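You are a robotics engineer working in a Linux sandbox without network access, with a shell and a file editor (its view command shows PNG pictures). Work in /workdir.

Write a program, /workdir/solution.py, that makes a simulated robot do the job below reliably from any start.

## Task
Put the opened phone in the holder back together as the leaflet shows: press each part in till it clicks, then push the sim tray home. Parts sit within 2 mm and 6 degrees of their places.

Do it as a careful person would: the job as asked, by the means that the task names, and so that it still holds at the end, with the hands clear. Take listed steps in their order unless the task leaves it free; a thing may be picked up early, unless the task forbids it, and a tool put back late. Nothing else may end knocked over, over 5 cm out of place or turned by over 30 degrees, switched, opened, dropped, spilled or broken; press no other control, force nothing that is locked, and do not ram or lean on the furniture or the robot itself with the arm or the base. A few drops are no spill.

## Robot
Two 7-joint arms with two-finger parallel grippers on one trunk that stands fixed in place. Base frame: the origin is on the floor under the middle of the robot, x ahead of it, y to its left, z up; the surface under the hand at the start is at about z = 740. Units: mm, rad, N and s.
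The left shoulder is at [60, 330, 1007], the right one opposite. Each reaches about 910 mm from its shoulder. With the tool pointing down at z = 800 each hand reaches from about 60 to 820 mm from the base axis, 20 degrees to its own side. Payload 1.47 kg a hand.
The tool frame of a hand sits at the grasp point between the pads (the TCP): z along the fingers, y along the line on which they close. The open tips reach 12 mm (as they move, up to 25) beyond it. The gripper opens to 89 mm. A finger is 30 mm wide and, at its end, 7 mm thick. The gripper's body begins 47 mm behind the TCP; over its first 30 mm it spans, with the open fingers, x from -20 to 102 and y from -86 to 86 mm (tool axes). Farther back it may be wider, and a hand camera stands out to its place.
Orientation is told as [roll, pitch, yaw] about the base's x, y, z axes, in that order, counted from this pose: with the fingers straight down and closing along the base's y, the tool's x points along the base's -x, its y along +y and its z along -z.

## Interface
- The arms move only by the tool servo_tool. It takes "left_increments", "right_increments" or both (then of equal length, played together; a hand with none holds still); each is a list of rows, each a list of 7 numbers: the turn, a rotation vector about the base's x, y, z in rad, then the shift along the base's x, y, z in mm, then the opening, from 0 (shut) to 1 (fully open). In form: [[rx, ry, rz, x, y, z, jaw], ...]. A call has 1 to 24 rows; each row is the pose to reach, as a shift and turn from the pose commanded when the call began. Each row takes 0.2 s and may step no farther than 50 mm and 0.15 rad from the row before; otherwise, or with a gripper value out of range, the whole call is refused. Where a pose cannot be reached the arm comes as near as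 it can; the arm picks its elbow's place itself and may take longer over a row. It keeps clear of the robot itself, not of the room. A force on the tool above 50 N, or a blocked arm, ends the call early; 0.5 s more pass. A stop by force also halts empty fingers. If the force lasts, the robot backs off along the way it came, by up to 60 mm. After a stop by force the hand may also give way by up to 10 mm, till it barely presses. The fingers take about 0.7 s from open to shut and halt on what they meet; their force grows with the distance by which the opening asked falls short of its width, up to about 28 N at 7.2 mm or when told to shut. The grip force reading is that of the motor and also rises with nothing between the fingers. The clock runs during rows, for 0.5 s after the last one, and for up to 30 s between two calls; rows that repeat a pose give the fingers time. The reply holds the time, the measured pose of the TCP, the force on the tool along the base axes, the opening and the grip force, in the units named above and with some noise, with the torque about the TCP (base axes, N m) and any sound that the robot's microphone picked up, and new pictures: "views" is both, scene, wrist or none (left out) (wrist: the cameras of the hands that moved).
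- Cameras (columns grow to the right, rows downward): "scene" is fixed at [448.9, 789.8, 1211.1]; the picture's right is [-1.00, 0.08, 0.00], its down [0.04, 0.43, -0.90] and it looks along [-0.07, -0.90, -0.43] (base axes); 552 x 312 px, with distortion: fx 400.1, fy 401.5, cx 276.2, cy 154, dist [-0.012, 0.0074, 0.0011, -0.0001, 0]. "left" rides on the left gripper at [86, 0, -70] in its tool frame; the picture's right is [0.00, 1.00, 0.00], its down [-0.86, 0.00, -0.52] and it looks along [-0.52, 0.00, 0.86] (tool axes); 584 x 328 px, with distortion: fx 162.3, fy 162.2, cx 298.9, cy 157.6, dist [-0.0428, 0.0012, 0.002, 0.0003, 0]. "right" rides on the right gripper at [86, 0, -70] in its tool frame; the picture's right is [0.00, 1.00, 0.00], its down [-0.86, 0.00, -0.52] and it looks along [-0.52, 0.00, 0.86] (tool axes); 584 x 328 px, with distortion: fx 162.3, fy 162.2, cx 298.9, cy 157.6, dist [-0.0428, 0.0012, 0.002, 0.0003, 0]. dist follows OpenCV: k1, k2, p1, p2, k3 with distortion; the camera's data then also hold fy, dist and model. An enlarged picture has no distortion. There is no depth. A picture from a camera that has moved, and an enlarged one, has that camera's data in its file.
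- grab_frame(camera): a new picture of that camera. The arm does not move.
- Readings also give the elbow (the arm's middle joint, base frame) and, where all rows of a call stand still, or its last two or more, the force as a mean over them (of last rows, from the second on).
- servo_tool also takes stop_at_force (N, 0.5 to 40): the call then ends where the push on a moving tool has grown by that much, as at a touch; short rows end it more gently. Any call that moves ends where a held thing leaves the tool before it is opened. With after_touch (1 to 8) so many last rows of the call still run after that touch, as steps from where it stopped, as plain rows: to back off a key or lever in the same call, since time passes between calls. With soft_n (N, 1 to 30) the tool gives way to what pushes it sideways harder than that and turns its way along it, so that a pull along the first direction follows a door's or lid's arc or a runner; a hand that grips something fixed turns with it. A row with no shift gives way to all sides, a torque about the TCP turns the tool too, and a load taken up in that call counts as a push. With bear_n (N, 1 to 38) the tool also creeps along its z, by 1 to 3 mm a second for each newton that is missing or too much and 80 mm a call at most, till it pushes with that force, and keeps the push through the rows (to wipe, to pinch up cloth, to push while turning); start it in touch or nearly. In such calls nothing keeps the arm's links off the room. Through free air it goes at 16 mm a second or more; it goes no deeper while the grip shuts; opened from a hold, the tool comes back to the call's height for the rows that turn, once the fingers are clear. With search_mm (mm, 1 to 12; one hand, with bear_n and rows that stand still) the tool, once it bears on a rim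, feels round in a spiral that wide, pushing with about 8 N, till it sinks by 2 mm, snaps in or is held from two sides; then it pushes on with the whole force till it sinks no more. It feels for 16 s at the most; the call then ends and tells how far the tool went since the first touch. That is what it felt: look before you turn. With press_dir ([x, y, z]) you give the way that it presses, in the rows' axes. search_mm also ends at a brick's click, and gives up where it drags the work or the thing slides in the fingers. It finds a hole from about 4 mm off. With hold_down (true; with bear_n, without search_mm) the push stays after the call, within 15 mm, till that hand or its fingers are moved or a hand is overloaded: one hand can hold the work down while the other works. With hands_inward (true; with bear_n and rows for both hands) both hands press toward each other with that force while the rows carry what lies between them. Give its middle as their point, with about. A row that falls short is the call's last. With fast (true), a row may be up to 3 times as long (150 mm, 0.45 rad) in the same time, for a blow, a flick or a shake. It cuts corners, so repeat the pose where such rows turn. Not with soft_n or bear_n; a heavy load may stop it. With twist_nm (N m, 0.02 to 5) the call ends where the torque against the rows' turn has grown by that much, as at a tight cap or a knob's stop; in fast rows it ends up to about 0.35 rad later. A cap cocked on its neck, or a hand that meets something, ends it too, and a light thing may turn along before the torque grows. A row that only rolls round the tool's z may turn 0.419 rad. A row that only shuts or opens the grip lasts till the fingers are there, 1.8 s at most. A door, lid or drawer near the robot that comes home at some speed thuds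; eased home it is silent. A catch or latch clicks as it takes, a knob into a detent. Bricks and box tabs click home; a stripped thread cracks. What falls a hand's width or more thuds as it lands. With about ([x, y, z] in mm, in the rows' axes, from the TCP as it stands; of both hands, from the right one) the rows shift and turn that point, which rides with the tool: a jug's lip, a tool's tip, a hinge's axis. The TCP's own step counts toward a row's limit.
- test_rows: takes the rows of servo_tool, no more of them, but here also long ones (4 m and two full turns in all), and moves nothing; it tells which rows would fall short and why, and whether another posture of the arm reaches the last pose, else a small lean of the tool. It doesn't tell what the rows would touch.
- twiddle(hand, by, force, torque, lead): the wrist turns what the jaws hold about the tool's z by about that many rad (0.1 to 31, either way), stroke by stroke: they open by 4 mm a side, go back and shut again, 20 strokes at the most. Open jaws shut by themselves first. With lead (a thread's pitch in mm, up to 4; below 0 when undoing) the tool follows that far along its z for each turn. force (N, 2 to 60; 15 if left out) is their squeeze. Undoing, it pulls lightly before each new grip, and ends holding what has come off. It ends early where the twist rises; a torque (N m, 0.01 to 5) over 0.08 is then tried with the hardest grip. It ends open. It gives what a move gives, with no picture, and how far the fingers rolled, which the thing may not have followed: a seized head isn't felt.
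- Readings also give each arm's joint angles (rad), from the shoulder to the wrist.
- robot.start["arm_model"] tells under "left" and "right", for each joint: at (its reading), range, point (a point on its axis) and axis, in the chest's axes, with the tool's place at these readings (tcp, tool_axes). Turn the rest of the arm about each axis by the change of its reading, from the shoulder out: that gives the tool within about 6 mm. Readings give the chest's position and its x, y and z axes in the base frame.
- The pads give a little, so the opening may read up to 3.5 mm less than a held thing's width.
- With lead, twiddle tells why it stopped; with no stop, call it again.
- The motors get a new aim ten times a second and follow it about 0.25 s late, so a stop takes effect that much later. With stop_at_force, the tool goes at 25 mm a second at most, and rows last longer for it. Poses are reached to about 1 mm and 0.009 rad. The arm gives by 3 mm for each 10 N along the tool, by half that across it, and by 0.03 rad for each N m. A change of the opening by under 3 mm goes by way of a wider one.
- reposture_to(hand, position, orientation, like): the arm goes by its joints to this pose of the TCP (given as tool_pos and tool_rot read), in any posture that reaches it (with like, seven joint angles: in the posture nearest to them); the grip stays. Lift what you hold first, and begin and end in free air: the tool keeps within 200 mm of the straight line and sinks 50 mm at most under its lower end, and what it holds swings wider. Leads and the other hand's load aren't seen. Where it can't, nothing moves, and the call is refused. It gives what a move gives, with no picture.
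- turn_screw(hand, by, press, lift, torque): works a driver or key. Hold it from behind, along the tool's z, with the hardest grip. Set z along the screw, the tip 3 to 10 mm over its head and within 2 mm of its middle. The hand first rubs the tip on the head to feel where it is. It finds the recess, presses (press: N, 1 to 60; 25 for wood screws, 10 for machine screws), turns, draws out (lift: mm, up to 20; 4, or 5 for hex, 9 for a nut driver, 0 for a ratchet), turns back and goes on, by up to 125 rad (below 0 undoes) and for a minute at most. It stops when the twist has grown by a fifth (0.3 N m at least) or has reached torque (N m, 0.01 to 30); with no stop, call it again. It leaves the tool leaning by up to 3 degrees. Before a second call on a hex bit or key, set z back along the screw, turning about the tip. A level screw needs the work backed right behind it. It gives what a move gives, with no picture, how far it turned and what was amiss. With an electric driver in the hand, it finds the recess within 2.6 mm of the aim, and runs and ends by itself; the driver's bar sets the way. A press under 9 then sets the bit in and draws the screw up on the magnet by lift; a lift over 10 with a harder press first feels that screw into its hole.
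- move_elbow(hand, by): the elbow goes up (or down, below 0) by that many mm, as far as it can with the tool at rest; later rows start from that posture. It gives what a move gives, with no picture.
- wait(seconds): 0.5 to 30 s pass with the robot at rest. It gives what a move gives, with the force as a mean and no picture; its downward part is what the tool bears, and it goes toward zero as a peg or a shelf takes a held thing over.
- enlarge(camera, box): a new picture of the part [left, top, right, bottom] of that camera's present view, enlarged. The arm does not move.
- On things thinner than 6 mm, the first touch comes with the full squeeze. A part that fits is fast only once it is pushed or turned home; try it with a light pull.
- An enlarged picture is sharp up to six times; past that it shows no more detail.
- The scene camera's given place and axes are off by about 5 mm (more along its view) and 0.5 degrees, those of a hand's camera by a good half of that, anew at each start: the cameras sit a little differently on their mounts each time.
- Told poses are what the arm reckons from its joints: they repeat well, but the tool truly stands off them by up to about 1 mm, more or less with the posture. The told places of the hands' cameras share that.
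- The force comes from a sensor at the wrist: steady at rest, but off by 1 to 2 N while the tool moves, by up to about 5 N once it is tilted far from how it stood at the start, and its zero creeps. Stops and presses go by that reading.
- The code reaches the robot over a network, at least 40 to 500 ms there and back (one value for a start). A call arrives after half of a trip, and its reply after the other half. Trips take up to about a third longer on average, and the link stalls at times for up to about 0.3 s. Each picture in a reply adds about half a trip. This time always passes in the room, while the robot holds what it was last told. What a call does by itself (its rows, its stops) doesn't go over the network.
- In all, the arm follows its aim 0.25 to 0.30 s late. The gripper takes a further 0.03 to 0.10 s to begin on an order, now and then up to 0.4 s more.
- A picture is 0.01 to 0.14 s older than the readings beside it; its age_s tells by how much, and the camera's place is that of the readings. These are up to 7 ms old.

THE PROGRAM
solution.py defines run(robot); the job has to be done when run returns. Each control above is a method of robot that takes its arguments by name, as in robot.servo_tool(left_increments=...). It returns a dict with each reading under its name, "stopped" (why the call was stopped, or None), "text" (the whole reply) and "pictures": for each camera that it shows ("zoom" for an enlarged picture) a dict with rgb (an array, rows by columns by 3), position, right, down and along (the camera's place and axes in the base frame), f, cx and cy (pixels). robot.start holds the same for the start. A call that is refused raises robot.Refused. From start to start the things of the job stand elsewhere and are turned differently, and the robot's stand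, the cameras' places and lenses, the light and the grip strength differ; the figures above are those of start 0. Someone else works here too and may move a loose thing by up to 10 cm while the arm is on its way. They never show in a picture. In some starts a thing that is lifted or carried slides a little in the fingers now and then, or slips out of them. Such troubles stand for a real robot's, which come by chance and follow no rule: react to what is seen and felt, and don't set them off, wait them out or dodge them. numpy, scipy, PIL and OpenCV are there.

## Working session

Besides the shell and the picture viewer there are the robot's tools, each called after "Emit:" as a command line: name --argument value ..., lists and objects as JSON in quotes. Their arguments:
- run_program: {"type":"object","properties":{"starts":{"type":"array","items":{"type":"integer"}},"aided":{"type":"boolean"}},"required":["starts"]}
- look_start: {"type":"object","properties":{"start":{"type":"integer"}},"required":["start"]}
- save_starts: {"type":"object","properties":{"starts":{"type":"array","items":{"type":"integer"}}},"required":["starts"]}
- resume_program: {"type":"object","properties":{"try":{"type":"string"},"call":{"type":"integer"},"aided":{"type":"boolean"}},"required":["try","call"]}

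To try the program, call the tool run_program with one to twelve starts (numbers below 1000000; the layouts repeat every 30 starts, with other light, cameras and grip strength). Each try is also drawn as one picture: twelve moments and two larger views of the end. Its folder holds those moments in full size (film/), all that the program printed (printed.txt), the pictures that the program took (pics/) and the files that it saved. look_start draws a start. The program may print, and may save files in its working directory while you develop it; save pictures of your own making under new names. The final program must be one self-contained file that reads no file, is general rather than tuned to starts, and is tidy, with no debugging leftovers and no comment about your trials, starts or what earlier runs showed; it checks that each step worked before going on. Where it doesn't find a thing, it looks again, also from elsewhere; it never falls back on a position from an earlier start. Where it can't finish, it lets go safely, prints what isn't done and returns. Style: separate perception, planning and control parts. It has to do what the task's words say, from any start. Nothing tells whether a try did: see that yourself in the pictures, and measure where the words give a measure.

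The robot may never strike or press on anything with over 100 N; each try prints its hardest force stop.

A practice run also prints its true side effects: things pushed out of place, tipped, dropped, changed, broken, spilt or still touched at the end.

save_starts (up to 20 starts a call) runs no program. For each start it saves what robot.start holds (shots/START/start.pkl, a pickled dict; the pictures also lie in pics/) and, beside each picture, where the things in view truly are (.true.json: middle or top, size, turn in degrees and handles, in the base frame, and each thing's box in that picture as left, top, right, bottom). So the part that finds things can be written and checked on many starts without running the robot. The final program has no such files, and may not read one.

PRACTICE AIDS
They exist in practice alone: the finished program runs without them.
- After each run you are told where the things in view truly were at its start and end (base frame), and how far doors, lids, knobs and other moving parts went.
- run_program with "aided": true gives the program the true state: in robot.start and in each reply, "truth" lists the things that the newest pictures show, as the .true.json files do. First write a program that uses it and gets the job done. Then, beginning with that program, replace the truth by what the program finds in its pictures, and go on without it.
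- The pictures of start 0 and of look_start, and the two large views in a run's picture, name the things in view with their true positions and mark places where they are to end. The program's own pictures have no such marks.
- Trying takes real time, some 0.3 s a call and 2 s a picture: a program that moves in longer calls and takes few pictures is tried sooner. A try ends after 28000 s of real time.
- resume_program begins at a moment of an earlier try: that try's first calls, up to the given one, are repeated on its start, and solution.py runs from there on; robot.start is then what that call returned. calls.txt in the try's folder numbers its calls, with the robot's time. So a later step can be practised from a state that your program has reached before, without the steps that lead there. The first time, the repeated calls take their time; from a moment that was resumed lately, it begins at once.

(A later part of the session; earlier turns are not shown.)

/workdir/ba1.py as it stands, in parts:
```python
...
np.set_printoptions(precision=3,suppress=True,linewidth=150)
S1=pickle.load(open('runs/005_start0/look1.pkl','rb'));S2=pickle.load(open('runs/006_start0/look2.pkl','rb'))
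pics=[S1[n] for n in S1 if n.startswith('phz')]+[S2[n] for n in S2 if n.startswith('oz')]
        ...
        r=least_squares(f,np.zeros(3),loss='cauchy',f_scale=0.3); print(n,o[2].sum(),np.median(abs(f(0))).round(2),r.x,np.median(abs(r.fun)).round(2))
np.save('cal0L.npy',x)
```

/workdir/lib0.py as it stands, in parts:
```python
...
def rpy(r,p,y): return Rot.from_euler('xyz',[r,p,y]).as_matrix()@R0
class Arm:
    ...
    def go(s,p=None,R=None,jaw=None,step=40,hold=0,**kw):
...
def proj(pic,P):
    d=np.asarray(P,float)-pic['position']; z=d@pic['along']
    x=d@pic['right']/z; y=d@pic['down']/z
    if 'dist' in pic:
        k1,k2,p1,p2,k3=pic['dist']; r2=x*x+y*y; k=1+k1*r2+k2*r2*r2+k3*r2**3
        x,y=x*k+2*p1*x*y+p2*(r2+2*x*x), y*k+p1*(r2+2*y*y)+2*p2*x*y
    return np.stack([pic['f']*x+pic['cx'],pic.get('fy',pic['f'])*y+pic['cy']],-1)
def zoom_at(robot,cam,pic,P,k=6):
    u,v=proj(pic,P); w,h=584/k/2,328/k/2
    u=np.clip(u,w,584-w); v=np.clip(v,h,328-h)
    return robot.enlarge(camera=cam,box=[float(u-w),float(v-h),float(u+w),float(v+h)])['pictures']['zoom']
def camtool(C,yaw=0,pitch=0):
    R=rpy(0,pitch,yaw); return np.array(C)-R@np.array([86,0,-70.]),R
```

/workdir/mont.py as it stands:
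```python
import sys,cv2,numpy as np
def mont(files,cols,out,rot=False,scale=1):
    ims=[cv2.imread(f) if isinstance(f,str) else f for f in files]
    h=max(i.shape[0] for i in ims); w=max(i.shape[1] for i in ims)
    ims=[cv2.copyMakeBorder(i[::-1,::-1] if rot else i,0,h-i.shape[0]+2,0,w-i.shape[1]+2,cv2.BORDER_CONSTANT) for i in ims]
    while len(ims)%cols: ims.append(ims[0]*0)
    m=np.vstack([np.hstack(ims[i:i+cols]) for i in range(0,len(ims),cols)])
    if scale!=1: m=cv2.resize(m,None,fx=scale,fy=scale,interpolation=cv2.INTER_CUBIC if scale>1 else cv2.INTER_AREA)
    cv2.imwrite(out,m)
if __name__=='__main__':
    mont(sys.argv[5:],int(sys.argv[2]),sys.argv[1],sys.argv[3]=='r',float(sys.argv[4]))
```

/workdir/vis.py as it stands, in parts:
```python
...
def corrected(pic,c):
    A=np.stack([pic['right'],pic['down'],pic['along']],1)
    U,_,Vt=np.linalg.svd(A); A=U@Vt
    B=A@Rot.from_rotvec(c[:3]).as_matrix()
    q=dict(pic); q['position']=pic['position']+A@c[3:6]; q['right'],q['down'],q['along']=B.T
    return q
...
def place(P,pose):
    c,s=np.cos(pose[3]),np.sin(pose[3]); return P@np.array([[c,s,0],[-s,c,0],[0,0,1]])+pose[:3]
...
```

View /workdir/pics/a.png

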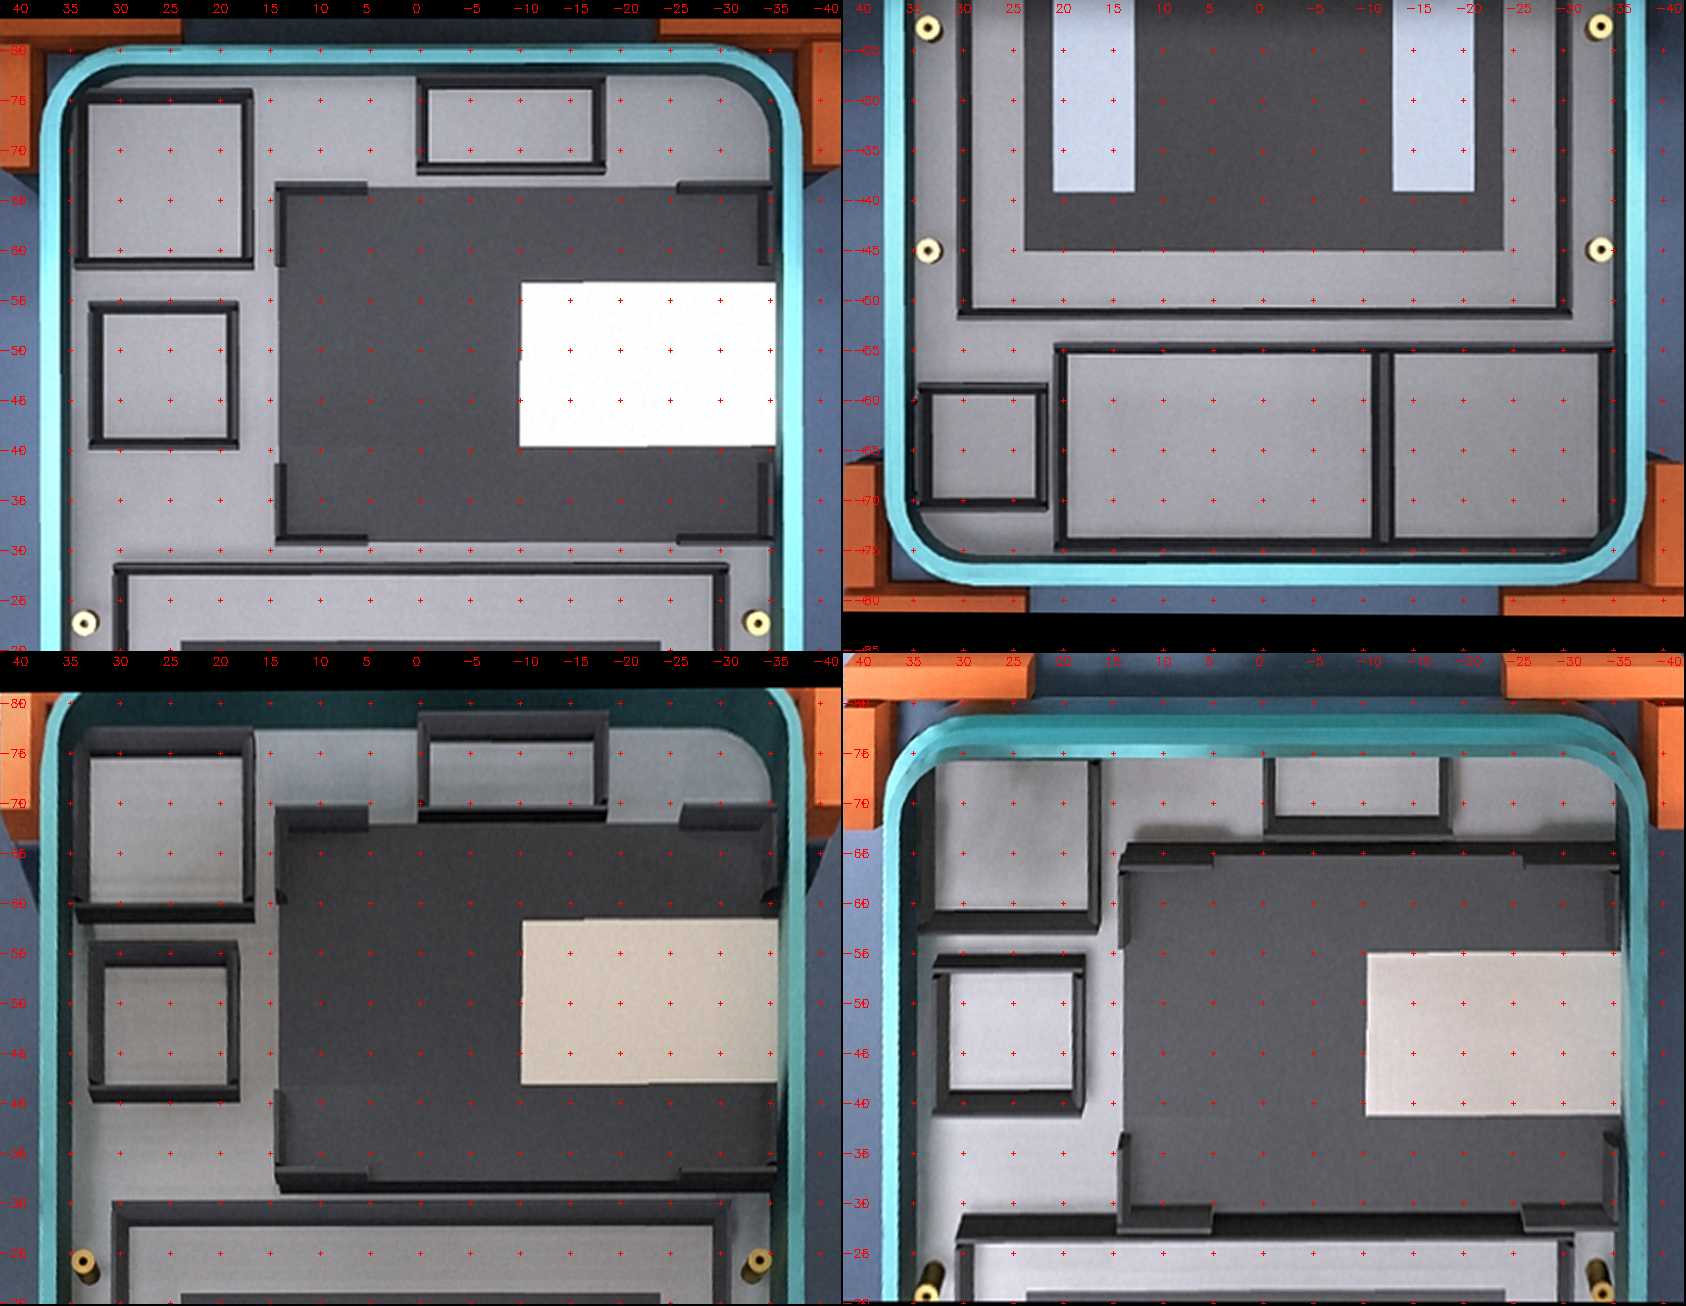

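```bash
cd /workdir; cat > prof.py <<'E'
from vis import *
from scipy.ndimage import gaussian_filter1d
from scipy.signal import find_peaks
np.set_printoptions(precision=2,suppress=True,linewidth=170)
def edges(q,pose,axis,at,rng,z=0,w=1.5,th=4):
    s=np.arange(rng[0],rng[1],0.025); t=np.linspace(at-w,at+w,15); S,T=np.meshgrid(s,t)
    P=np.stack([S,T,S*0+z] if axis==0 else [T,S,S*0+z],-1)
    m=proj(q,place(P,pose)).astype(np.float32)
    im=cv2.remap(q['rgb'].astype(np.float32),m[...,0],m[...,1],cv2.INTER_CUBIC).mean(0)
    d=gaussian_filter1d(im,3,axis=0,order=1)*8; g=np.linalg.norm(d,axis=1)
    i,_=find_peaks(g,height=th,prominence=th/2)
    c,sn=np.cos(pose[3]),np.sin(pose[3]); C=q['position']-pose[:3]; C=np.array([c*C[0]+sn*C[1],-sn*C[0]+c*C[1],C[2]])
    return 'cam %.0f/%.0f: '%(C[axis],C[2])+' '.join('%.2f(%+d)'%(s[k],g[k]*np.sign(d[k].sum())) for k in i)
E
python3 - <<'E'
from prof import *
S=pickle.load(open('runs/005_start0/look1.pkl','rb'));S.update(pickle.load(open('runs/006_start0/look2.pkl','rb')))
x=np.load('cal0L.npy'); pose=x[6:10].copy(); pose[0]+=1; pose[3]=0.0025
def show(title,names,axis,at,rng):
    print('##',title)
    for n in names: print('  ',n,edges(corrected(S[n],x[:6]),pose,axis,at,rng))
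top=['phz2','oz2','oz5','oz7']; bot=['phz0','oz0','oz4']
show('u through cams',top,0,25.5,(15,83))
show('u through sim+ear',top,0,-14,(15,83))
show('u through bracket',top,0,9,(25,70))
show('v large cam/ear',top,1,71,(-41,41))
show('v small cam/sim',top,1,47,(-41,41))
show('v bracket',top,1,35,(-41,41))
show('u motor',bot,0,28,(-82,-40))
show('u chg',bot,0,8,(-82,-40))
show('v bottom',bot,1,-65.5,(-41,41))
show('v batt',bot+['oz1'],1,-34,(-41,41))
E
```

```text
## u through cams
   phz2 cam 38/158: 17.40(-22) 17.68(+287) 17.95(-23) 25.88(-4) 26.10(+29) 26.50(-162) 27.18(+59) 27.50(-78) 27.78(+129) 28.15(-20) 28.38(+7) 28.83(+10) 38.45(-8) 38.70(+37) 38.98(-137) 39.55(-49) 40.23(+141) 40.60(-18) 41.45(+4) 52.25(+23) 52.58(-175) 53.00(+11) 53.50(+36) 53.95(+101) 54.38(-16) 54.73(+4) 55.40(+4) 56.20(-6) 56.63(+20) 57.00(-134) 57.35(+44) 57.73(-67) 58.30(+177) 58.73(-17) 73.20(+19) 73.60(-145) 73.95(+15) 74.30(-4) 74.65(+27) 75.23(+102) 75.63(-19) 75.95(+14) 76.38(-110) 76.70(+11) 77.20(-19) 77.63(+151) 78.05(-17) 78.55(+18) 78.90(-73) 79.20(+30) 79.50(-100) 80.58(+49) 81.88(+13) 82.15(-143) 82.43(+11)
   oz2 cam -38/116: 21.15(-4) 26.00(-5) 26.25(+18) 26.65(-155) 27.10(+12) 27.43(+19) 28.70(+6) 28.90(-15) 29.30(+110) 29.73(-10) 30.73(+6) 34.90(-5) 37.85(-4) 38.63(+13) 39.00(-118) 39.43(+19) 40.28(+25) 40.85(+81) 41.28(-19) 41.78(+4) 43.20(+4) 51.05(-5) 51.58(+4) 52.58(-98) 52.98(+28) 53.35(+6) 54.75(+8) 54.98(-9) 55.30(+65) 55.75(-7) 55.98(+7) 56.55(+10) 56.93(-103) 57.40(+16) 58.03(-4) 58.60(+30) 59.05(+77) 59.55(-15) 60.05(+9) 60.83(-5) 61.75(+7) 72.55(-5) 73.03(+13) 73.53(-118) 74.00(+24) 74.40(+22) 75.10(+6) 76.10(+15) 76.68(-39) 77.20(+6) 79.80(+4) 80.15(-49) 80.50(+6)
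   oz5 cam 40/116: 26.18(+11) 26.58(-107) 27.15(+19) 27.60(-45) 27.95(+78) 28.28(-6) 28.70(+15) 38.73(+12) 39.08(-93) 39.60(-36) 39.95(-19) 40.35(+129) 40.65(-11) 41.33(+5) 52.35(+11) 52.75(-95) 53.13(+11) 53.55(+7) 54.10(+66) 54.80(+11) 56.78(+19) 57.13(-145) 57.48(+52) 57.90(-39) 58.45(+120) 58.85(-11) 64.38(-4) 73.38(+14) 73.75(-127) 74.15(+20) 74.93(+10) 75.50(+90) 75.85(-10) 76.13(+14) 76.53(-101) 76.88(+15) 77.83(-18) 78.20(+110) 78.58(-17) 79.85(-92) 80.48(-10) 80.83(+49) 82.50(+5)
   oz7 cam 138/116: 18.83(-33) 19.18(+284) 19.53(-34) 22.18(-4) 24.58(+43) 24.98(-129) 25.63(-37) 26.03(+5) 27.48(-12) 27.98(+113) 28.40(-8) 28.93(+16) 36.93(+13) 37.53(-103) 38.48(+4) 39.85(-31) 40.38(+175) 40.88(-28) 41.15(+14) 51.18(-6) 51.63(+10) 52.00(-98) 52.53(-66) 52.88(+10) 53.43(-12) 53.95(+122) 54.43(-8) 54.83(+18) 55.38(+19) 55.83(-123) 56.30(-22) 56.73(+4) 57.10(-6) 57.60(-5) 57.98(-41) 58.38(+170) 58.70(-37) 58.93(+8) 63.00(-4) 72.35(-6) 72.83(+7) 73.23(-80) 73.60(+75) 74.20(+7) 74.90(-9) 75.80(+7) 76.55(-25) 77.18(-6) 77.88(-75) 79.48(+95) 80.53(+6) 81.50(+7) 82.30(+8) 82.65(-31)
## u through sim+ear
   phz2 cam 38/158: 17.30(-9) 17.58(+115) 17.85(-8) 19.53(-19) 19.95(+125) 20.38(-18) 26.18(+21) 26.55(-153) 27.20(+41) 27.58(-36) 27.88(+129) 28.25(-20) 28.50(+6) 29.40(+13) 29.83(-116) 30.23(+12) 38.78(+5) 39.05(-31) 39.43(+194) 39.75(-13) 55.40(+13) 55.78(-191) 56.13(+45) 56.35(-11) 64.95(-9) 65.38(+92) 65.83(-14) 66.13(+26) 66.50(-165) 66.88(+82) 67.25(-55) 67.45(-55) 67.85(+155) 68.23(-20) 74.45(-4) 74.80(+30) 75.10(-186) 75.50(+33) 75.73(-5) 76.30(+26) 76.75(-37) 77.18(+12) 77.43(-32) 77.80(+191) 78.13(-30) 78.78(+11) 79.10(-90) 79.43(+14) 79.68(-63) 80.08(+10) 81.93(+7) 82.20(-68) 82.48(+5)
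   oz2 cam -38/116: 19.73(-14) 20.08(+99) 20.45(-9) 21.40(-7) 22.48(+4) 22.85(-4) 23.78(+4) 24.05(-4) 25.95(-6) 26.38(+9) 26.78(-119) 27.23(+10) 27.55(+13) 28.10(+4) 28.85(+7) 29.05(-8) 29.40(+60) 30.00(-103) 30.48(+15) 30.95(-10) 31.25(+68) 31.68(-8) 40.28(+4) 40.53(-35) 40.95(+155) 41.30(-16) 56.83(+24) 57.30(-159) 57.68(+19) 66.60(+9) 67.10(-48) 67.53(+9) 67.90(-19) 68.33(+59) 68.85(+43) 69.25(-9) 71.03(+5) 73.00(+5) 74.15(-4) 74.63(+15) 75.10(-110) 75.60(+28) 75.95(+19) 76.75(+4) 77.88(+16) 78.30(-39) 78.83(+7) 80.10(+6) 80.45(-46) 80.78(+5)
   oz5 cam 40/116: 19.70(-12) 20.05(+113) 20.38(-15) 26.13(+16) 26.48(-139) 27.10(+32) 27.53(-65) 27.85(+103) 28.53(+16) 29.35(+12) 29.73(-93) 30.05(+11) 38.98(-18) 39.35(+197) 39.75(-8) 55.10(-7) 55.35(+15) 55.70(-180) 56.08(+10) 65.10(-8) 65.43(+65) 65.80(-12) 66.10(+12) 66.48(-112) 66.85(+68) 67.38(-30) 67.90(+111) 68.23(-17) 68.50(+5) 74.75(+9) 75.08(-103) 75.45(+15) 76.40(+10) 76.83(-11) 77.55(+4) 77.80(-13) 78.13(+113) 78.45(-18) 78.88(-5) 79.15(+4) 79.78(-52) 80.15(+9) 80.98(+4)
   oz7 cam 138/116: 18.83(-14) 19.18(+118) 19.53(-13) 19.93(-15) 20.43(+94) 20.88(-22) 22.35(-8) 24.28(-6) 24.80(+20) 25.20(-108) 27.50(-8) 28.13(+67) 28.65(-9) 37.35(-19) 37.80(+124) 38.23(-21) 53.60(+23) 54.08(-142) 54.55(+20) 63.43(+9) 63.80(-68) 64.20(+4) 64.90(-23) 65.23(+88) 65.85(-42) 66.23(+5) 67.43(-21) 67.80(+131) 68.20(-13) 68.53(+5) 73.25(+8) 73.65(-90) 73.98(+13) 74.30(-4) 74.95(+24) 76.25(+7) 76.60(-21) 77.93(-29) 79.73(-50) 80.00(+9) 80.58(+4) 82.58(+8)
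## u through bracket
   phz2 cam 38/158: 26.07(+20) 26.52(-154) 27.17(+56) 27.47(-74) 27.82(+119) 28.17(-10) 28.97(+18) 29.40(-104) 29.95(-50) 30.62(+62) 30.92(-4) 31.35(+4) 39.40(-4) 64.07(+4) 64.50(-37) 65.00(-5) 65.35(+46) 65.92(+142) 66.22(-31) 66.60(+4)
   oz2 cam -38/116: 25.80(-5) 26.30(+14) 26.70(-141) 27.15(+10) 27.47(+17) 28.57(+6) 28.95(-24) 29.32(+85) 29.92(-118) 30.37(+16) 31.00(+5) 32.07(+43) 32.67(-7) 40.82(-4) 66.02(-18) 66.67(+8) 68.00(-4) 68.87(+52) 69.37(-12)
   oz5 cam 40/116: 26.20(+18) 26.52(-131) 27.12(+25) 27.57(-79) 27.92(+103) 28.25(-7) 28.52(+13) 28.97(+12) 29.32(-74) 29.82(-25) 30.57(+25) 31.42(+4) 63.90(-5) 64.60(-18) 66.07(+72) 66.75(+9)
   oz7 cam 138/116: 25.22(-114) 26.00(+81) 26.50(-57) 28.25(-12) 28.92(+47) 29.42(-6) 37.67(-4) 62.15(+14) 62.85(-50) 63.22(+6) 64.75(-19) 65.12(+71) 65.45(-10) 66.92(+31)
## v large cam/ear
   phz2 cam 5/158: -39.50(+14) -39.13(-70) -38.05(+127) -36.55(+21) -36.15(-156) -35.80(+15) -35.18(-8) -34.78(+68) -33.33(+4) -28.55(+4) -18.93(+19) -18.50(-114) -18.03(-43) -17.68(+6) -17.50(-15) -17.08(+144) -16.65(-24) -16.43(+5) -1.33(-6) -1.10(+48) -0.73(-199) -0.40(+30) -0.03(+43) 0.55(+113) 0.95(-22) 1.17(+6) 16.05(-8) 16.30(+25) 16.67(-126) 17.02(+16) 17.35(-47) 18.00(+151) 18.40(-15) 32.60(-10) 32.85(+22) 33.27(-153) 33.70(+19) 34.00(-10) 34.37(+43) 35.05(-41) 35.42(+6) 36.05(+178) 36.47(-25) 37.35(-13) 38.05(-134) 38.75(-19) 39.15(+102)
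   oz2 cam 4/116: -40.03(-5) -39.73(+18) -39.38(-95) -39.03(+14) -38.48(+120) -37.20(+21) -36.80(-147) -36.40(+21) -35.88(-5) -35.35(-6) -34.88(+58) -34.03(+6) -33.18(+4) -19.15(+5) -18.75(-70) -18.28(-19) -17.65(-13) -17.25(+103) -16.88(-18) -1.23(+15) -0.85(-108) -0.53(+22) -0.20(+16) 0.37(+68) 0.80(-7) 1.52(+5) 15.17(+4) 15.70(-4) 16.20(+16) 16.55(-116) 16.90(+38) 17.30(-24) 17.87(+107) 18.30(-4) 32.05(-4) 32.67(+10) 33.10(-122) 33.47(+15) 34.27(+15) 34.82(-47) 35.22(+10) 35.67(+5) 35.95(-18) 36.35(+176) 36.72(-19) 37.72(+26) 38.10(-133) 38.70(-19) 39.07(+106) 39.42(-13)
   oz5 cam -88/116: -39.98(-13) -39.73(+239) -39.48(-15) -38.68(-5) -38.43(+28) -38.10(-137) -37.83(+32) -36.53(+92) -35.55(+5) -35.13(-48) -34.73(+5) -34.18(-7) -33.78(+73) -33.38(-8) -32.45(-22) -19.40(-11) -18.45(-90) -18.05(+12) -17.73(-9) -17.30(+50) -16.70(+76) -16.38(-19) -1.30(+13) -0.93(-109) -0.38(+21) 0.47(+4) 1.27(+11) 1.87(+93) 2.22(-20) 15.75(-9) 16.02(+18) 16.52(-113) 16.90(+17) 17.77(-6) 18.15(+34) 18.72(+85) 19.17(-26) 29.95(+21) 30.30(-187) 30.65(+22)
   oz7 cam -5/116: -40.83(-4) -39.95(-5) -39.70(+20) -39.40(-122) -38.20(+58) -37.73(+25) -35.88(-13) -35.45(-17) -35.10(+51) -34.28(+5) -33.75(+5) -19.63(-28) -18.95(-22) -18.43(-41) -18.08(+4) -17.83(-18) -17.50(+168) -17.18(-24) -1.70(-13) -1.43(+29) -1.13(-155) -0.83(+27) -0.63(-10) -0.38(+53) 0.15(+121) 0.50(-12) 15.32(-15) 16.27(-82) 16.60(+35) 17.27(-23) 17.65(+139) 17.95(-19) 25.37(+5) 28.92(+4) 31.85(-21) 32.52(+8) 32.87(-88) 33.22(+14) 33.57(+14) 34.47(+17) 35.07(+24) 35.75(+52) 36.32(+10) 36.85(+13) 37.30(-41) 37.82(-102) 38.70(-16) 39.00(+129) 39.35(-14) 39.60(+4)
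## v small cam/sim
   phz2 cam 5/158: -38.85(+5) -38.48(-29) -38.18(+144) -37.78(-13) -36.25(-119) -35.85(-18) -35.45(+143) -9.90(-195) -9.50(+27) -9.28(-8) 13.87(-14) 14.22(+113) 14.62(-13) 15.52(+4) 17.42(-5) 17.82(+10) 18.15(-141) 18.52(+47) 18.95(-54) 19.45(+166) 19.90(-16) 31.02(-5) 31.40(+27) 31.72(-175) 32.15(+15) 32.82(+34) 33.27(+107) 33.70(-14) 34.37(-11) 34.62(+18) 35.02(-117) 35.42(+18) 35.72(-21) 36.07(+205) 36.47(-20) 37.37(-4) 37.72(+14) 38.07(-115) 38.45(+18)
   oz2 cam 4/116: -38.78(-12) -38.40(+94) -38.08(-16) -36.78(-33) -35.68(+54) -35.05(+4) -10.40(+28) -10.05(-174) -9.70(+17) 13.87(-12) 14.22(+91) 14.57(-13) 17.40(-4) 17.72(+10) 18.07(-116) 18.42(+36) 18.80(-27) 19.40(+119) 19.72(-10) 31.25(+8) 31.62(-100) 32.02(+9) 32.77(+4) 33.32(+71) 33.72(-6) 34.00(+4) 34.47(+5) 34.87(-87) 35.20(+8) 36.05(-19) 36.40(+161) 36.75(-28) 37.80(+15) 38.12(-91) 38.50(+13)
   oz5 cam -88/116: -39.73(+9) -38.63(+5) -38.45(-11) -38.13(+120) -37.83(-82) -36.68(+107) -36.33(-17) -35.85(-4) -35.30(-45) -34.95(+6) -34.55(+4) -34.20(-10) -33.85(+99) -33.53(-12) -32.53(+97) -32.18(-20) -31.68(-4) -9.18(-7) -8.95(+41) -8.58(-182) -8.20(+28) -7.95(-4) 15.15(-4) 15.75(+63) 16.27(-16) 16.90(-9) 17.40(+11) 17.82(-91) 18.27(+21) 19.20(-11) 19.57(+42) 20.12(+60) 20.60(-10) 29.82(+19) 30.15(-172) 30.50(+20)
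   oz7 cam -5/116: -38.73(-14) -38.38(+88) -38.03(-11) -37.35(+4) -36.60(+33) -36.03(-13) -35.68(+46) -10.65(+31) -10.28(-172) -9.90(+16) 13.70(-14) 14.07(+134) 14.42(-22) 16.67(-19) 17.80(-126) 18.17(+96) 18.67(-52) 19.20(+193) 19.55(-31) 30.62(-12) 31.02(+8) 31.40(-145) 31.82(+14) 32.40(-7) 32.72(+48) 33.27(+15) 34.30(+6) 34.67(-77) 35.02(+11) 35.90(+4) 36.15(-24) 36.52(+219) 36.90(-17) 37.80(+21) 38.12(-116) 38.47(+18)
## v bracket
   phz2 cam 5/158: -38.60(-16) -38.18(+136) -37.75(-7) -36.65(+15) -36.23(-214) -35.90(+17) -35.60(-10) -35.23(+55) -34.75(-41) -34.38(+7) -34.08(-6) -33.68(+30) 13.40(-55) 14.15(+52) 14.65(+111) 15.02(-13) 15.45(+5) 33.07(-6) 34.37(-9) 34.60(+6) 35.00(-84) 35.40(+13) 35.62(-20) 36.02(+198) 36.47(-12) 37.37(-4) 37.72(+14) 38.07(-113) 38.45(+16)
   oz2 cam 4/116: -38.73(-14) -38.40(+95) -38.05(-30) -37.68(+6) -37.10(+23) -36.75(-151) -36.38(+14) -35.58(+37) -35.23(-7) -33.90(+5) 12.55(-4) 13.47(-17) 13.90(-4) 14.20(+44) 14.70(+103) 15.02(-13) 30.30(-4) 32.30(-9) 32.92(-7) 34.52(+14) 34.87(-95) 35.20(+13) 36.07(-16) 36.40(+138) 36.75(-18) 37.40(-5) 37.75(+32) 38.15(-112) 38.47(+12)
   oz5 cam -88/116: -39.73(+9) -38.65(+4) -38.45(-11) -38.13(+122) -37.83(-48) -36.68(+22) -36.38(-8) -36.13(+5) -35.35(+6) -34.50(+4) -34.20(-11) -33.85(+113) -33.53(-16) -32.80(+22) -32.50(-162) -32.18(+25) -31.78(+9) 13.85(-5) 14.35(+4) 14.80(-30) 15.55(+9) 16.90(+8) 17.60(+88) 18.00(-11) 29.75(+20) 30.07(-177) 30.42(+21)
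   oz7 cam -5/116: -38.73(-9) -38.35(+66) -37.83(+14) -36.33(-69) -35.45(+25) -35.00(-8) -33.93(+28) 12.27(-6) 13.30(-28) 14.57(+100) 15.05(-5) 24.95(+4) 32.40(-13) 33.42(-21) 34.70(-63) 35.07(+7) 36.15(-22) 36.55(+200) 36.92(-19) 37.77(+15) 38.15(-117) 38.50(+20)
## u motor
   phz0 cam -51/158: -81.92(-9) -81.27(-7) -81.02(+11) -80.60(-72) -80.17(+12) -79.90(-30) -79.50(+198) -79.20(-20) -78.77(-21) -78.40(+5) -77.75(+24) -77.35(-152) -76.92(+15) -76.50(+66) -76.07(-6) -74.22(+9) -72.65(+18) -72.25(-95) -71.70(-38) -71.20(-7) -70.77(+125) -70.37(-13) -69.87(+5) -60.82(+29) -60.45(-149) -59.80(+56) -59.45(-64) -59.17(+157) -58.80(-12) -57.92(+8) -53.75(-7) -53.40(+11) -53.05(-89) -52.52(-74) -52.15(-13) -51.77(+152) -51.47(-28) -51.07(+7)
   oz0 cam -138/116: -81.60(-5) -80.47(-6) -80.17(-5) -79.85(+17) -79.55(-120) -79.20(+35) -78.92(-7) -78.55(+7) -77.87(+88) -76.60(-5) -75.62(+6) -74.80(+30) -73.60(-28) -72.40(+16) -71.95(-158) -71.57(+27) -71.30(-12) -70.87(+64) -70.52(-7) -70.22(+108) -69.85(-18) -69.60(+5) -68.85(-5) -61.12(-7) -60.87(+13) -60.42(-109) -59.95(+22) -59.32(+4) -58.52(+7) -58.17(-9) -57.87(+92) -57.45(-20) -57.00(-9) -56.12(+4) -55.05(+5) -53.40(+33) -53.02(-119) -52.65(+24) -51.12(+30) -50.70(+96) -50.22(-17) -49.97(+7) -48.32(+6) -45.65(+4)
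   oz4 cam -49/116: -81.17(-5) -80.42(-84) -80.05(+12) -79.42(+177) -79.02(-21) -77.97(+23) -77.57(-168) -77.15(+13) -76.85(-4) -76.17(+29) -75.22(+12) -74.45(+12) -72.50(+9) -72.10(-81) -71.57(-40) -71.20(+5) -70.90(-13) -70.50(+124) -70.12(-17) -69.82(+6) -60.62(+12) -60.25(-117) -59.65(+34) -59.30(-33) -58.95(+90) -58.02(+9) -53.45(-5) -53.25(+12) -52.85(-98) -52.37(-25) -52.05(-8) -51.60(+58) -51.20(-6) -50.92(+6)
## u chg
   phz0 cam -51/158: -80.02(+4) -79.80(-31) -79.47(+133) -79.12(-31) -78.77(+8) -77.77(+14) -77.35(-200) -76.97(+15) -76.47(+115) -76.17(-89) -75.65(-19) -75.32(+5) -75.10(-20) -74.70(+141) -74.37(-23) -73.95(+9) -57.00(-5) -56.77(+35) -56.35(-171) -55.77(+42) -55.15(+114) -54.75(-22) -54.50(+8) -53.40(+7) -53.00(-105) -52.42(-50) -51.75(+154) -51.37(-28) -50.95(+4) -46.52(+22) -46.10(-146) -45.67(+15)
   oz0 cam -138/116: -79.95(-5) -79.62(+35) -79.27(-9) -78.25(-13) -77.85(+65) -77.50(-9) -77.27(+5) -76.52(-12) -75.40(+4) -75.17(-9) -74.80(+57) -74.45(-7) -73.52(+33) -64.25(-4) -61.82(-4) -60.27(-4) -59.05(-5) -57.20(-5) -56.37(-92) -55.77(+16) -54.20(-11) -53.75(+83) -53.32(+19) -52.97(-126) -52.55(+23) -52.05(+4) -51.07(+17) -50.60(+118) -50.15(-13) -49.85(+8) -48.80(-10) -47.97(+8) -46.57(+15) -46.17(-100) -45.77(+22) -44.82(+4)
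   oz4 cam -49/116: -79.82(-13) -79.45(+112) -79.07(-10) -77.97(+16) -77.60(-208) -77.20(+20) -76.65(-9) -76.35(+27) -76.02(-10) -74.90(-15) -74.52(+145) -74.17(-17) -73.82(+5) -56.65(+20) -56.27(-132) -55.80(+19) -55.35(-12) -54.97(+75) -54.35(+15) -53.52(-4) -53.30(+10) -52.92(-97) -52.42(-39) -52.02(-11) -51.65(+98) -51.02(+12) -46.42(+13) -46.00(-95) -45.62(+12)
## v bottom
   phz0 cam 4/158: -40.50(-5) -38.68(-20) -38.25(+139) -37.88(-21) -37.60(+14) -36.73(+18) -36.38(-169) -36.00(+23) -35.60(-9) -35.15(+39) -34.68(-32) -34.20(+6) -33.93(-24) -33.50(+124) -33.08(-17) -32.83(+4) -13.60(+13) -13.18(-132) -12.63(+55) -12.03(+6) -11.68(-46) -11.38(+4) -11.23(-19) -10.83(+136) -10.40(-9) -10.13(+4) 18.87(-9) 19.22(+19) 19.55(-164) 19.95(+18) 20.12(-5) 20.47(+51) 21.05(+66) 21.42(-118) 21.72(+72) 22.15(-44) 22.77(+150) 23.12(-32) 23.50(+4) 32.20(-5) 32.62(+10) 33.02(-126) 33.37(+17) 33.70(-4) 34.05(+29) 34.45(+33) 34.82(-73) 35.17(+9) 35.40(-17) 35.82(+196) 36.25(-29) 36.50(+5) 37.17(-13) 37.50(+18) 37.82(-142) 38.25(+19) 38.97(+5) 39.57(+5) 40.27(+6)
   oz0 cam 4/116: -39.73(-4) -39.10(-23) -38.80(+8) -38.18(+81) -37.85(-23) -37.55(+6) -36.90(+15) -36.55(-126) -36.20(+12) -35.93(-4) -35.33(-4) -34.98(+18) -34.63(-7) -33.53(-11) -33.18(+103) -32.83(-11) -13.63(-5) -13.23(+22) -12.90(-144) -12.30(+26) -11.43(-26) -10.85(-21) -10.48(+151) -10.18(-20) 7.67(-4) 19.30(-7) 19.55(+17) 19.90(-142) 20.20(+16) 20.85(+33) 21.37(+93) 21.75(-158) 22.10(+86) 22.65(-28) 23.10(+130) 23.42(-10) 23.70(+4) 32.02(-7) 32.95(+12) 33.30(-109) 33.70(+7) 34.57(-14) 35.07(-10) 36.25(-18) 36.57(+181) 36.92(-23) 37.92(+18) 38.32(-93) 39.30(+24)
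   oz4 cam -89/116: -39.88(+13) -38.45(-6) -38.08(+60) -37.65(-7) -36.55(+22) -35.28(+43) -34.93(-7) -34.58(+5) -34.15(-13) -33.78(+126) -33.40(-10) -32.98(-7) -32.45(-82) -32.13(+19) -13.98(-7) -13.60(+15) -13.20(-111) -12.68(+17) -11.53(-4) -11.10(+40) -10.70(-22) -10.25(+107) -9.93(-14) 18.70(-6) 19.00(+32) 19.37(-126) 19.87(+27) 21.57(-7) 21.92(+42) 22.57(-61) 23.22(+78) 23.70(+56) 24.07(-10) 29.90(+24) 30.25(-192) 30.60(+23)
## v batt
   phz0 cam 4/158: -38.60(-20) -38.23(+110) -37.88(-11) -37.55(+14) -37.03(-4) -36.78(+25) -36.35(-194) -35.95(+26) -35.43(-12) -34.98(+99) -34.58(-12) -34.28(+6) -33.63(+4) -31.33(+13) -30.95(-86) -30.45(-41) -30.18(+6) -29.68(-12) -29.23(+131) -28.83(-24) -28.60(+4) -27.70(+4) -24.40(+13) -24.00(-106) -23.68(+18) -21.83(+4) -21.45(-30) -21.13(+181) -20.73(-23) -13.35(+23) -12.95(-168) -12.63(+21) 12.47(-32) 12.85(+165) 13.22(-14) 20.55(+13) 21.00(-157) 21.42(+18) 23.50(-22) 23.90(+113) 24.35(-10) 24.57(+4) 28.35(-6) 28.77(+14) 29.10(-148) 29.47(+28) 29.70(-7) 30.20(+35) 30.65(+115) 31.05(-17) 32.07(-4) 33.77(-7) 34.47(+7) 34.85(-99) 35.25(+12) 35.50(-26) 35.90(+191) 36.35(-19) 37.25(-19) 37.52(+21) 37.87(-150) 38.30(+14)
   oz0 cam 4/116: -38.60(-18) -38.25(+111) -37.88(-15) -37.30(-6) -37.00(+23) -36.63(-157) -36.23(+18) -35.20(-15) -34.80(+117) -34.43(-8) -34.10(+6) -31.30(+15) -30.95(-119) -30.45(-26) -29.88(-6) -29.43(-16) -29.03(+158) -28.68(-22) -28.28(+6) -24.53(-4) -24.23(+16) -23.83(-128) -23.50(+15) -21.25(-15) -20.90(+181) -20.48(-8) -13.15(+6) -12.73(-174) -12.38(+21) -12.03(-4) 12.37(+4) 12.70(-20) 13.07(+189) 13.45(-11) 20.77(+11) 21.20(-183) 21.55(+20) 23.70(-11) 24.10(+122) 24.50(-12) 24.77(+6) 28.50(-7) 28.90(+14) 29.27(-156) 29.67(+18) 30.55(+37) 31.07(+128) 31.42(-14) 32.30(-4) 34.32(-8) 34.62(+16) 34.97(-124) 35.37(+13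) 36.15(-17) 36.52(+165) 36.92(-21) 37.85(+14) 38.27(-113) 38.62(+19)
   oz4 cam -89/116: -39.88(+9) -38.40(-7) -38.00(+88) -37.65(-20) -36.48(+100) -36.15(-17) -35.43(+5) -35.13(-62) -34.80(+4) -34.35(+4) -34.10(-20) -33.73(+123) -33.35(-13) -32.38(-43) -31.50(-11) -30.78(+25) -30.45(-140) -30.05(+8) -29.48(-9) -29.10(+99) -28.78(-30) -28.40(+110) -28.10(-19) -27.78(+5) -26.73(+4) -24.48(+7) -24.08(-122) -23.70(+12) -21.45(-23) -21.08(+154) -20.63(-18) -13.30(+36) -13.00(-183) -12.60(+20) -12.35(-4) 12.35(-21) 12.82(+138) 13.27(-14) 13.70(+6) 20.20(-4) 20.50(+18) 21.05(-157) 21.57(+25) 21.87(-9) 23.32(-6) 23.87(+63) 24.27(-11) 27.60(-7) 28.47(+9) 29.02(-96) 29.67(+11) 30.15(+5) 30.47(-34) 30.82(+4)
   oz1 cam 4/116: -38.78(-11) -38.45(+90) -37.15(+16) -36.83(-123) -36.50(+13) -35.30(-7) -34.98(+74) -34.43(+9) -31.48(+6) -31.15(-67) -30.68(-23) -29.55(-9) -29.23(+109) -28.93(-9) -28.68(+6) -24.35(+12) -24.03(-99) -23.73(+11) -21.38(-22) -21.08(+193) -20.75(-18) -13.28(+27) -12.95(-180) -12.63(+19) 12.57(-16) 12.92(+186) 13.25(-22) 20.70(+14) 21.02(-196) 21.35(+20) 23.65(-11) 23.97(+110) 24.30(-13) 28.60(-14) 29.12(-101) 29.47(+6) 29.82(+5) 30.40(+33) 30.62(-4) 30.90(+113) 31.22(-13) 32.52(-9) 33.40(-12) 34.52(+5) 34.82(-74) 35.17(+8) 36.05(-21) 36.37(+176) 36.67(-20) 37.80(+11) 38.10(-111) 38.42(+14)
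```

```bash
cd /workdir
cat lib0.py > solution.py; cat >> solution.py <<'E'
def run(robot):
    T={t['name']:t for t in robot.start['truth']}
    P={n:np.array(t['centre']) for n,t in T.items()}
    P['motor']=np.array([385,121,756.])
    L=Arm(robot,'left'); Rr=Arm(robot,'right')
    S={}
    Rr.go([400,-420,1000])
    ph=np.array([460,-50,772.])
    def shot(A,name,c,yaw,k,h=45,pitch=0):
        r=A.go(c+[0,0,h],rpy(0,pitch,yaw),views='none',hold=2)
        R=rpy(*r[A.side+'_tool_rot']); C=np.array(r[A.side+'_tool_pos'])+R@np.array([86,0,-70.])
        pic=dict(position=C,right=R@np.array([0,1,0.]),down=R@np.array([-0.8556,0,-0.5177]),along=R@np.array([-0.5177,0,0.8556]),f=162.3,cx=298.9,cy=157.6)
        S[name]=zoom_at(robot,A.side,pic,c,k=k); return pic
    L.go([430,200,850])
    for j,yaw in enumerate((10,100,190)):
        for n in ['green main board','large silver camera','small gold camera','black earpiece','motor','grey loudspeaker','blue charging board','orange ribbon link']:
            shot(L,f'{n}{j}',P[n],np.radians(yaw),6 if 'ribbon' not in n else 3.5)
    L.go([430,100,850],rpy(0,0,np.pi/2))
    p,R=camtool(ph+[47,-190,45],np.pi/2,-0.85); L.go([500,-150,900],R); r=L.go(p,R,views='wrist',hold=2); print(r['left_tool_pos'],p)
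    S['slot']=zoom_at(robot,'left',r['pictures']['left'],ph+[47,-37,-2],k=6)
    L.go([500,-150,930]); L.go([500,100,950],rpy(0,0,0))
    p,R=camtool([620,90,920],yaw=np.radians(-9),pitch=-0.45)
    r=L.go(p,R,views='wrist'); pic=r['pictures']['left']
    c=np.array([788,53,873.]); a=np.radians(-9)
    ex=np.array([np.sin(a),-np.cos(a),0]); ey=np.array([np.cos(a)*0.59,np.sin(a)*0.59,0.81])
    for i,(a,b) in enumerate([(-160,-118),(-80,-118),(0,-118),(160,-28)]): S[f'leaf{i}']=zoom_at(robot,'left',pic,c+ex*a+ey*b,k=3.5)
    L.go([400,300,1000],rpy(0,0,0))
    Rr.go([450,-50,900])
    for j,(yaw,dx,dy,pit) in enumerate([(0,-30,0,0),(0,0,0,0),(0.8,-13,0,0),(-0.8,-13,0,0),(-1.57,-13,0,0),(-2.4,-13,0,0),(-3.14,-13,0,0),(-3.14,-13,0,0.3),(0,-13,0,0.3),(0,-13,0,-0.2)]):
        shot(Rr,f'cal{j}',ph+[dx,dy,0],yaw,4.5,h=55,pitch=pit)
    Rr.go([430,-280,850],rpy(0,0,0))
    for j,yaw in enumerate((21,-69,-159)):
        for n,k in [('silver phone battery',3.5),('black board shield',6),('loaded sim tray',6),('teal back cover',2)]:
            shot(Rr,f'{n}{j}',P[n],np.radians(yaw),k,h=50 if 'cover' not in n else 80)
    pickle.dump(S,open('look3.pkl','wb'))
E
```

```text
(no output)
```

Emit:
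run_program --starts '[0]' --aided true

```text
start 0: the program ran to its end; ended at 135 s after 109 calls; force stops 0; side effects: none; picture: runs/007_start0/film.png
truly, at the start (base frame, mm): loaded sim tray middle [342.0, -291.0, 755.0], turned -69.0 degrees; green main board middle [481.0, 265.0, 755.0], turned -80.0 degrees; large silver camera middle [493.0, 196.0, 757.0], turned -80.0 degrees; small gold camera middle [503.0, 142.0, 756.0], turned -80.0 degrees; black earpiece middle [444.0, 131.0, 756.0], turned -80.0 degrees; blue charging board middle [363.0, 244.0, 756.0], turned -80.0 degrees; grey loudspeaker middle [375.0, 175.0, 756.0], turned -80.0 degrees; silver phone battery middle [480.0, -243.0, 756.0], turned -69.0 degrees; orange ribbon link middle [425.0, 235.0, 754.0], turned 10.0 degrees; black board shield middle [398.0, -274.0, 755.0], turned -69.0 degrees; teal back cover middle [468.0, -376.0, 759.0], turned -69.0 degrees; blue small parts mat middle [431.0, 200.0, 747.0], turned -80.0 degrees; opened teal phone middle [460.0, -50.0, 772.0], turned -90.0 degrees; blue large parts mat middle [450.0, -327.0, 750.0], turned -69.0 degrees; phone leaflet middle [788.0, 53.0, 873.0], turned -99.0 degrees
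truly, at the end (base frame, mm): loaded sim tray middle [342.0, -291.0, 755.0], turned -69.0 degrees; green main board middle [481.0, 265.0, 755.0], turned -80.0 degrees; large silver camera middle [493.0, 196.0, 757.0], turned -80.0 degrees; small gold camera middle [503.0, 142.0, 756.0], turned -80.0 degrees; black earpiece middle [444.0, 131.0, 756.0], turned -80.0 degrees; blue charging board middle [363.0, 244.0, 756.0], turned -80.0 degrees; grey loudspeaker middle [375.0, 175.0, 756.0], turned -80.0 degrees; silver phone battery middle [480.0, -243.0, 756.0], turned -69.0 degrees; orange ribbon link middle [425.0, 235.0, 754.0], turned 10.0 degrees; black board shield middle [398.0, -274.0, 755.0], turned -69.0 degrees; teal back cover middle [468.0, -376.0, 759.0], turned -69.0 degrees; blue large parts mat middle [450.0, -327.0, 750.0], turned -69.0 degrees; blue small parts mat middle [431.0, 200.0, 747.0], turned -80.0 degrees; opened teal phone middle [460.0, -50.0, 772.0], turned -90.0 degrees
[488.6, -68.8, 822.7] [ 507.         -130.65182109  835.41129463]
```

```bash
cd /workdir; python3 - <<'E'
import pickle,cv2,numpy as np
from mont import mont
S=pickle.load(open('runs/007_start0/look3.pkl','rb'))
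g=lambda n:S[n]['rgb'][::-1,::-1,::-1].copy()
mont([g(n) for n in ['leaf0','leaf1','leaf2','leaf3','slot','loaded sim tray1']],2,'pics/a.png',scale=1.5)
E
```

```text
(no output)
```

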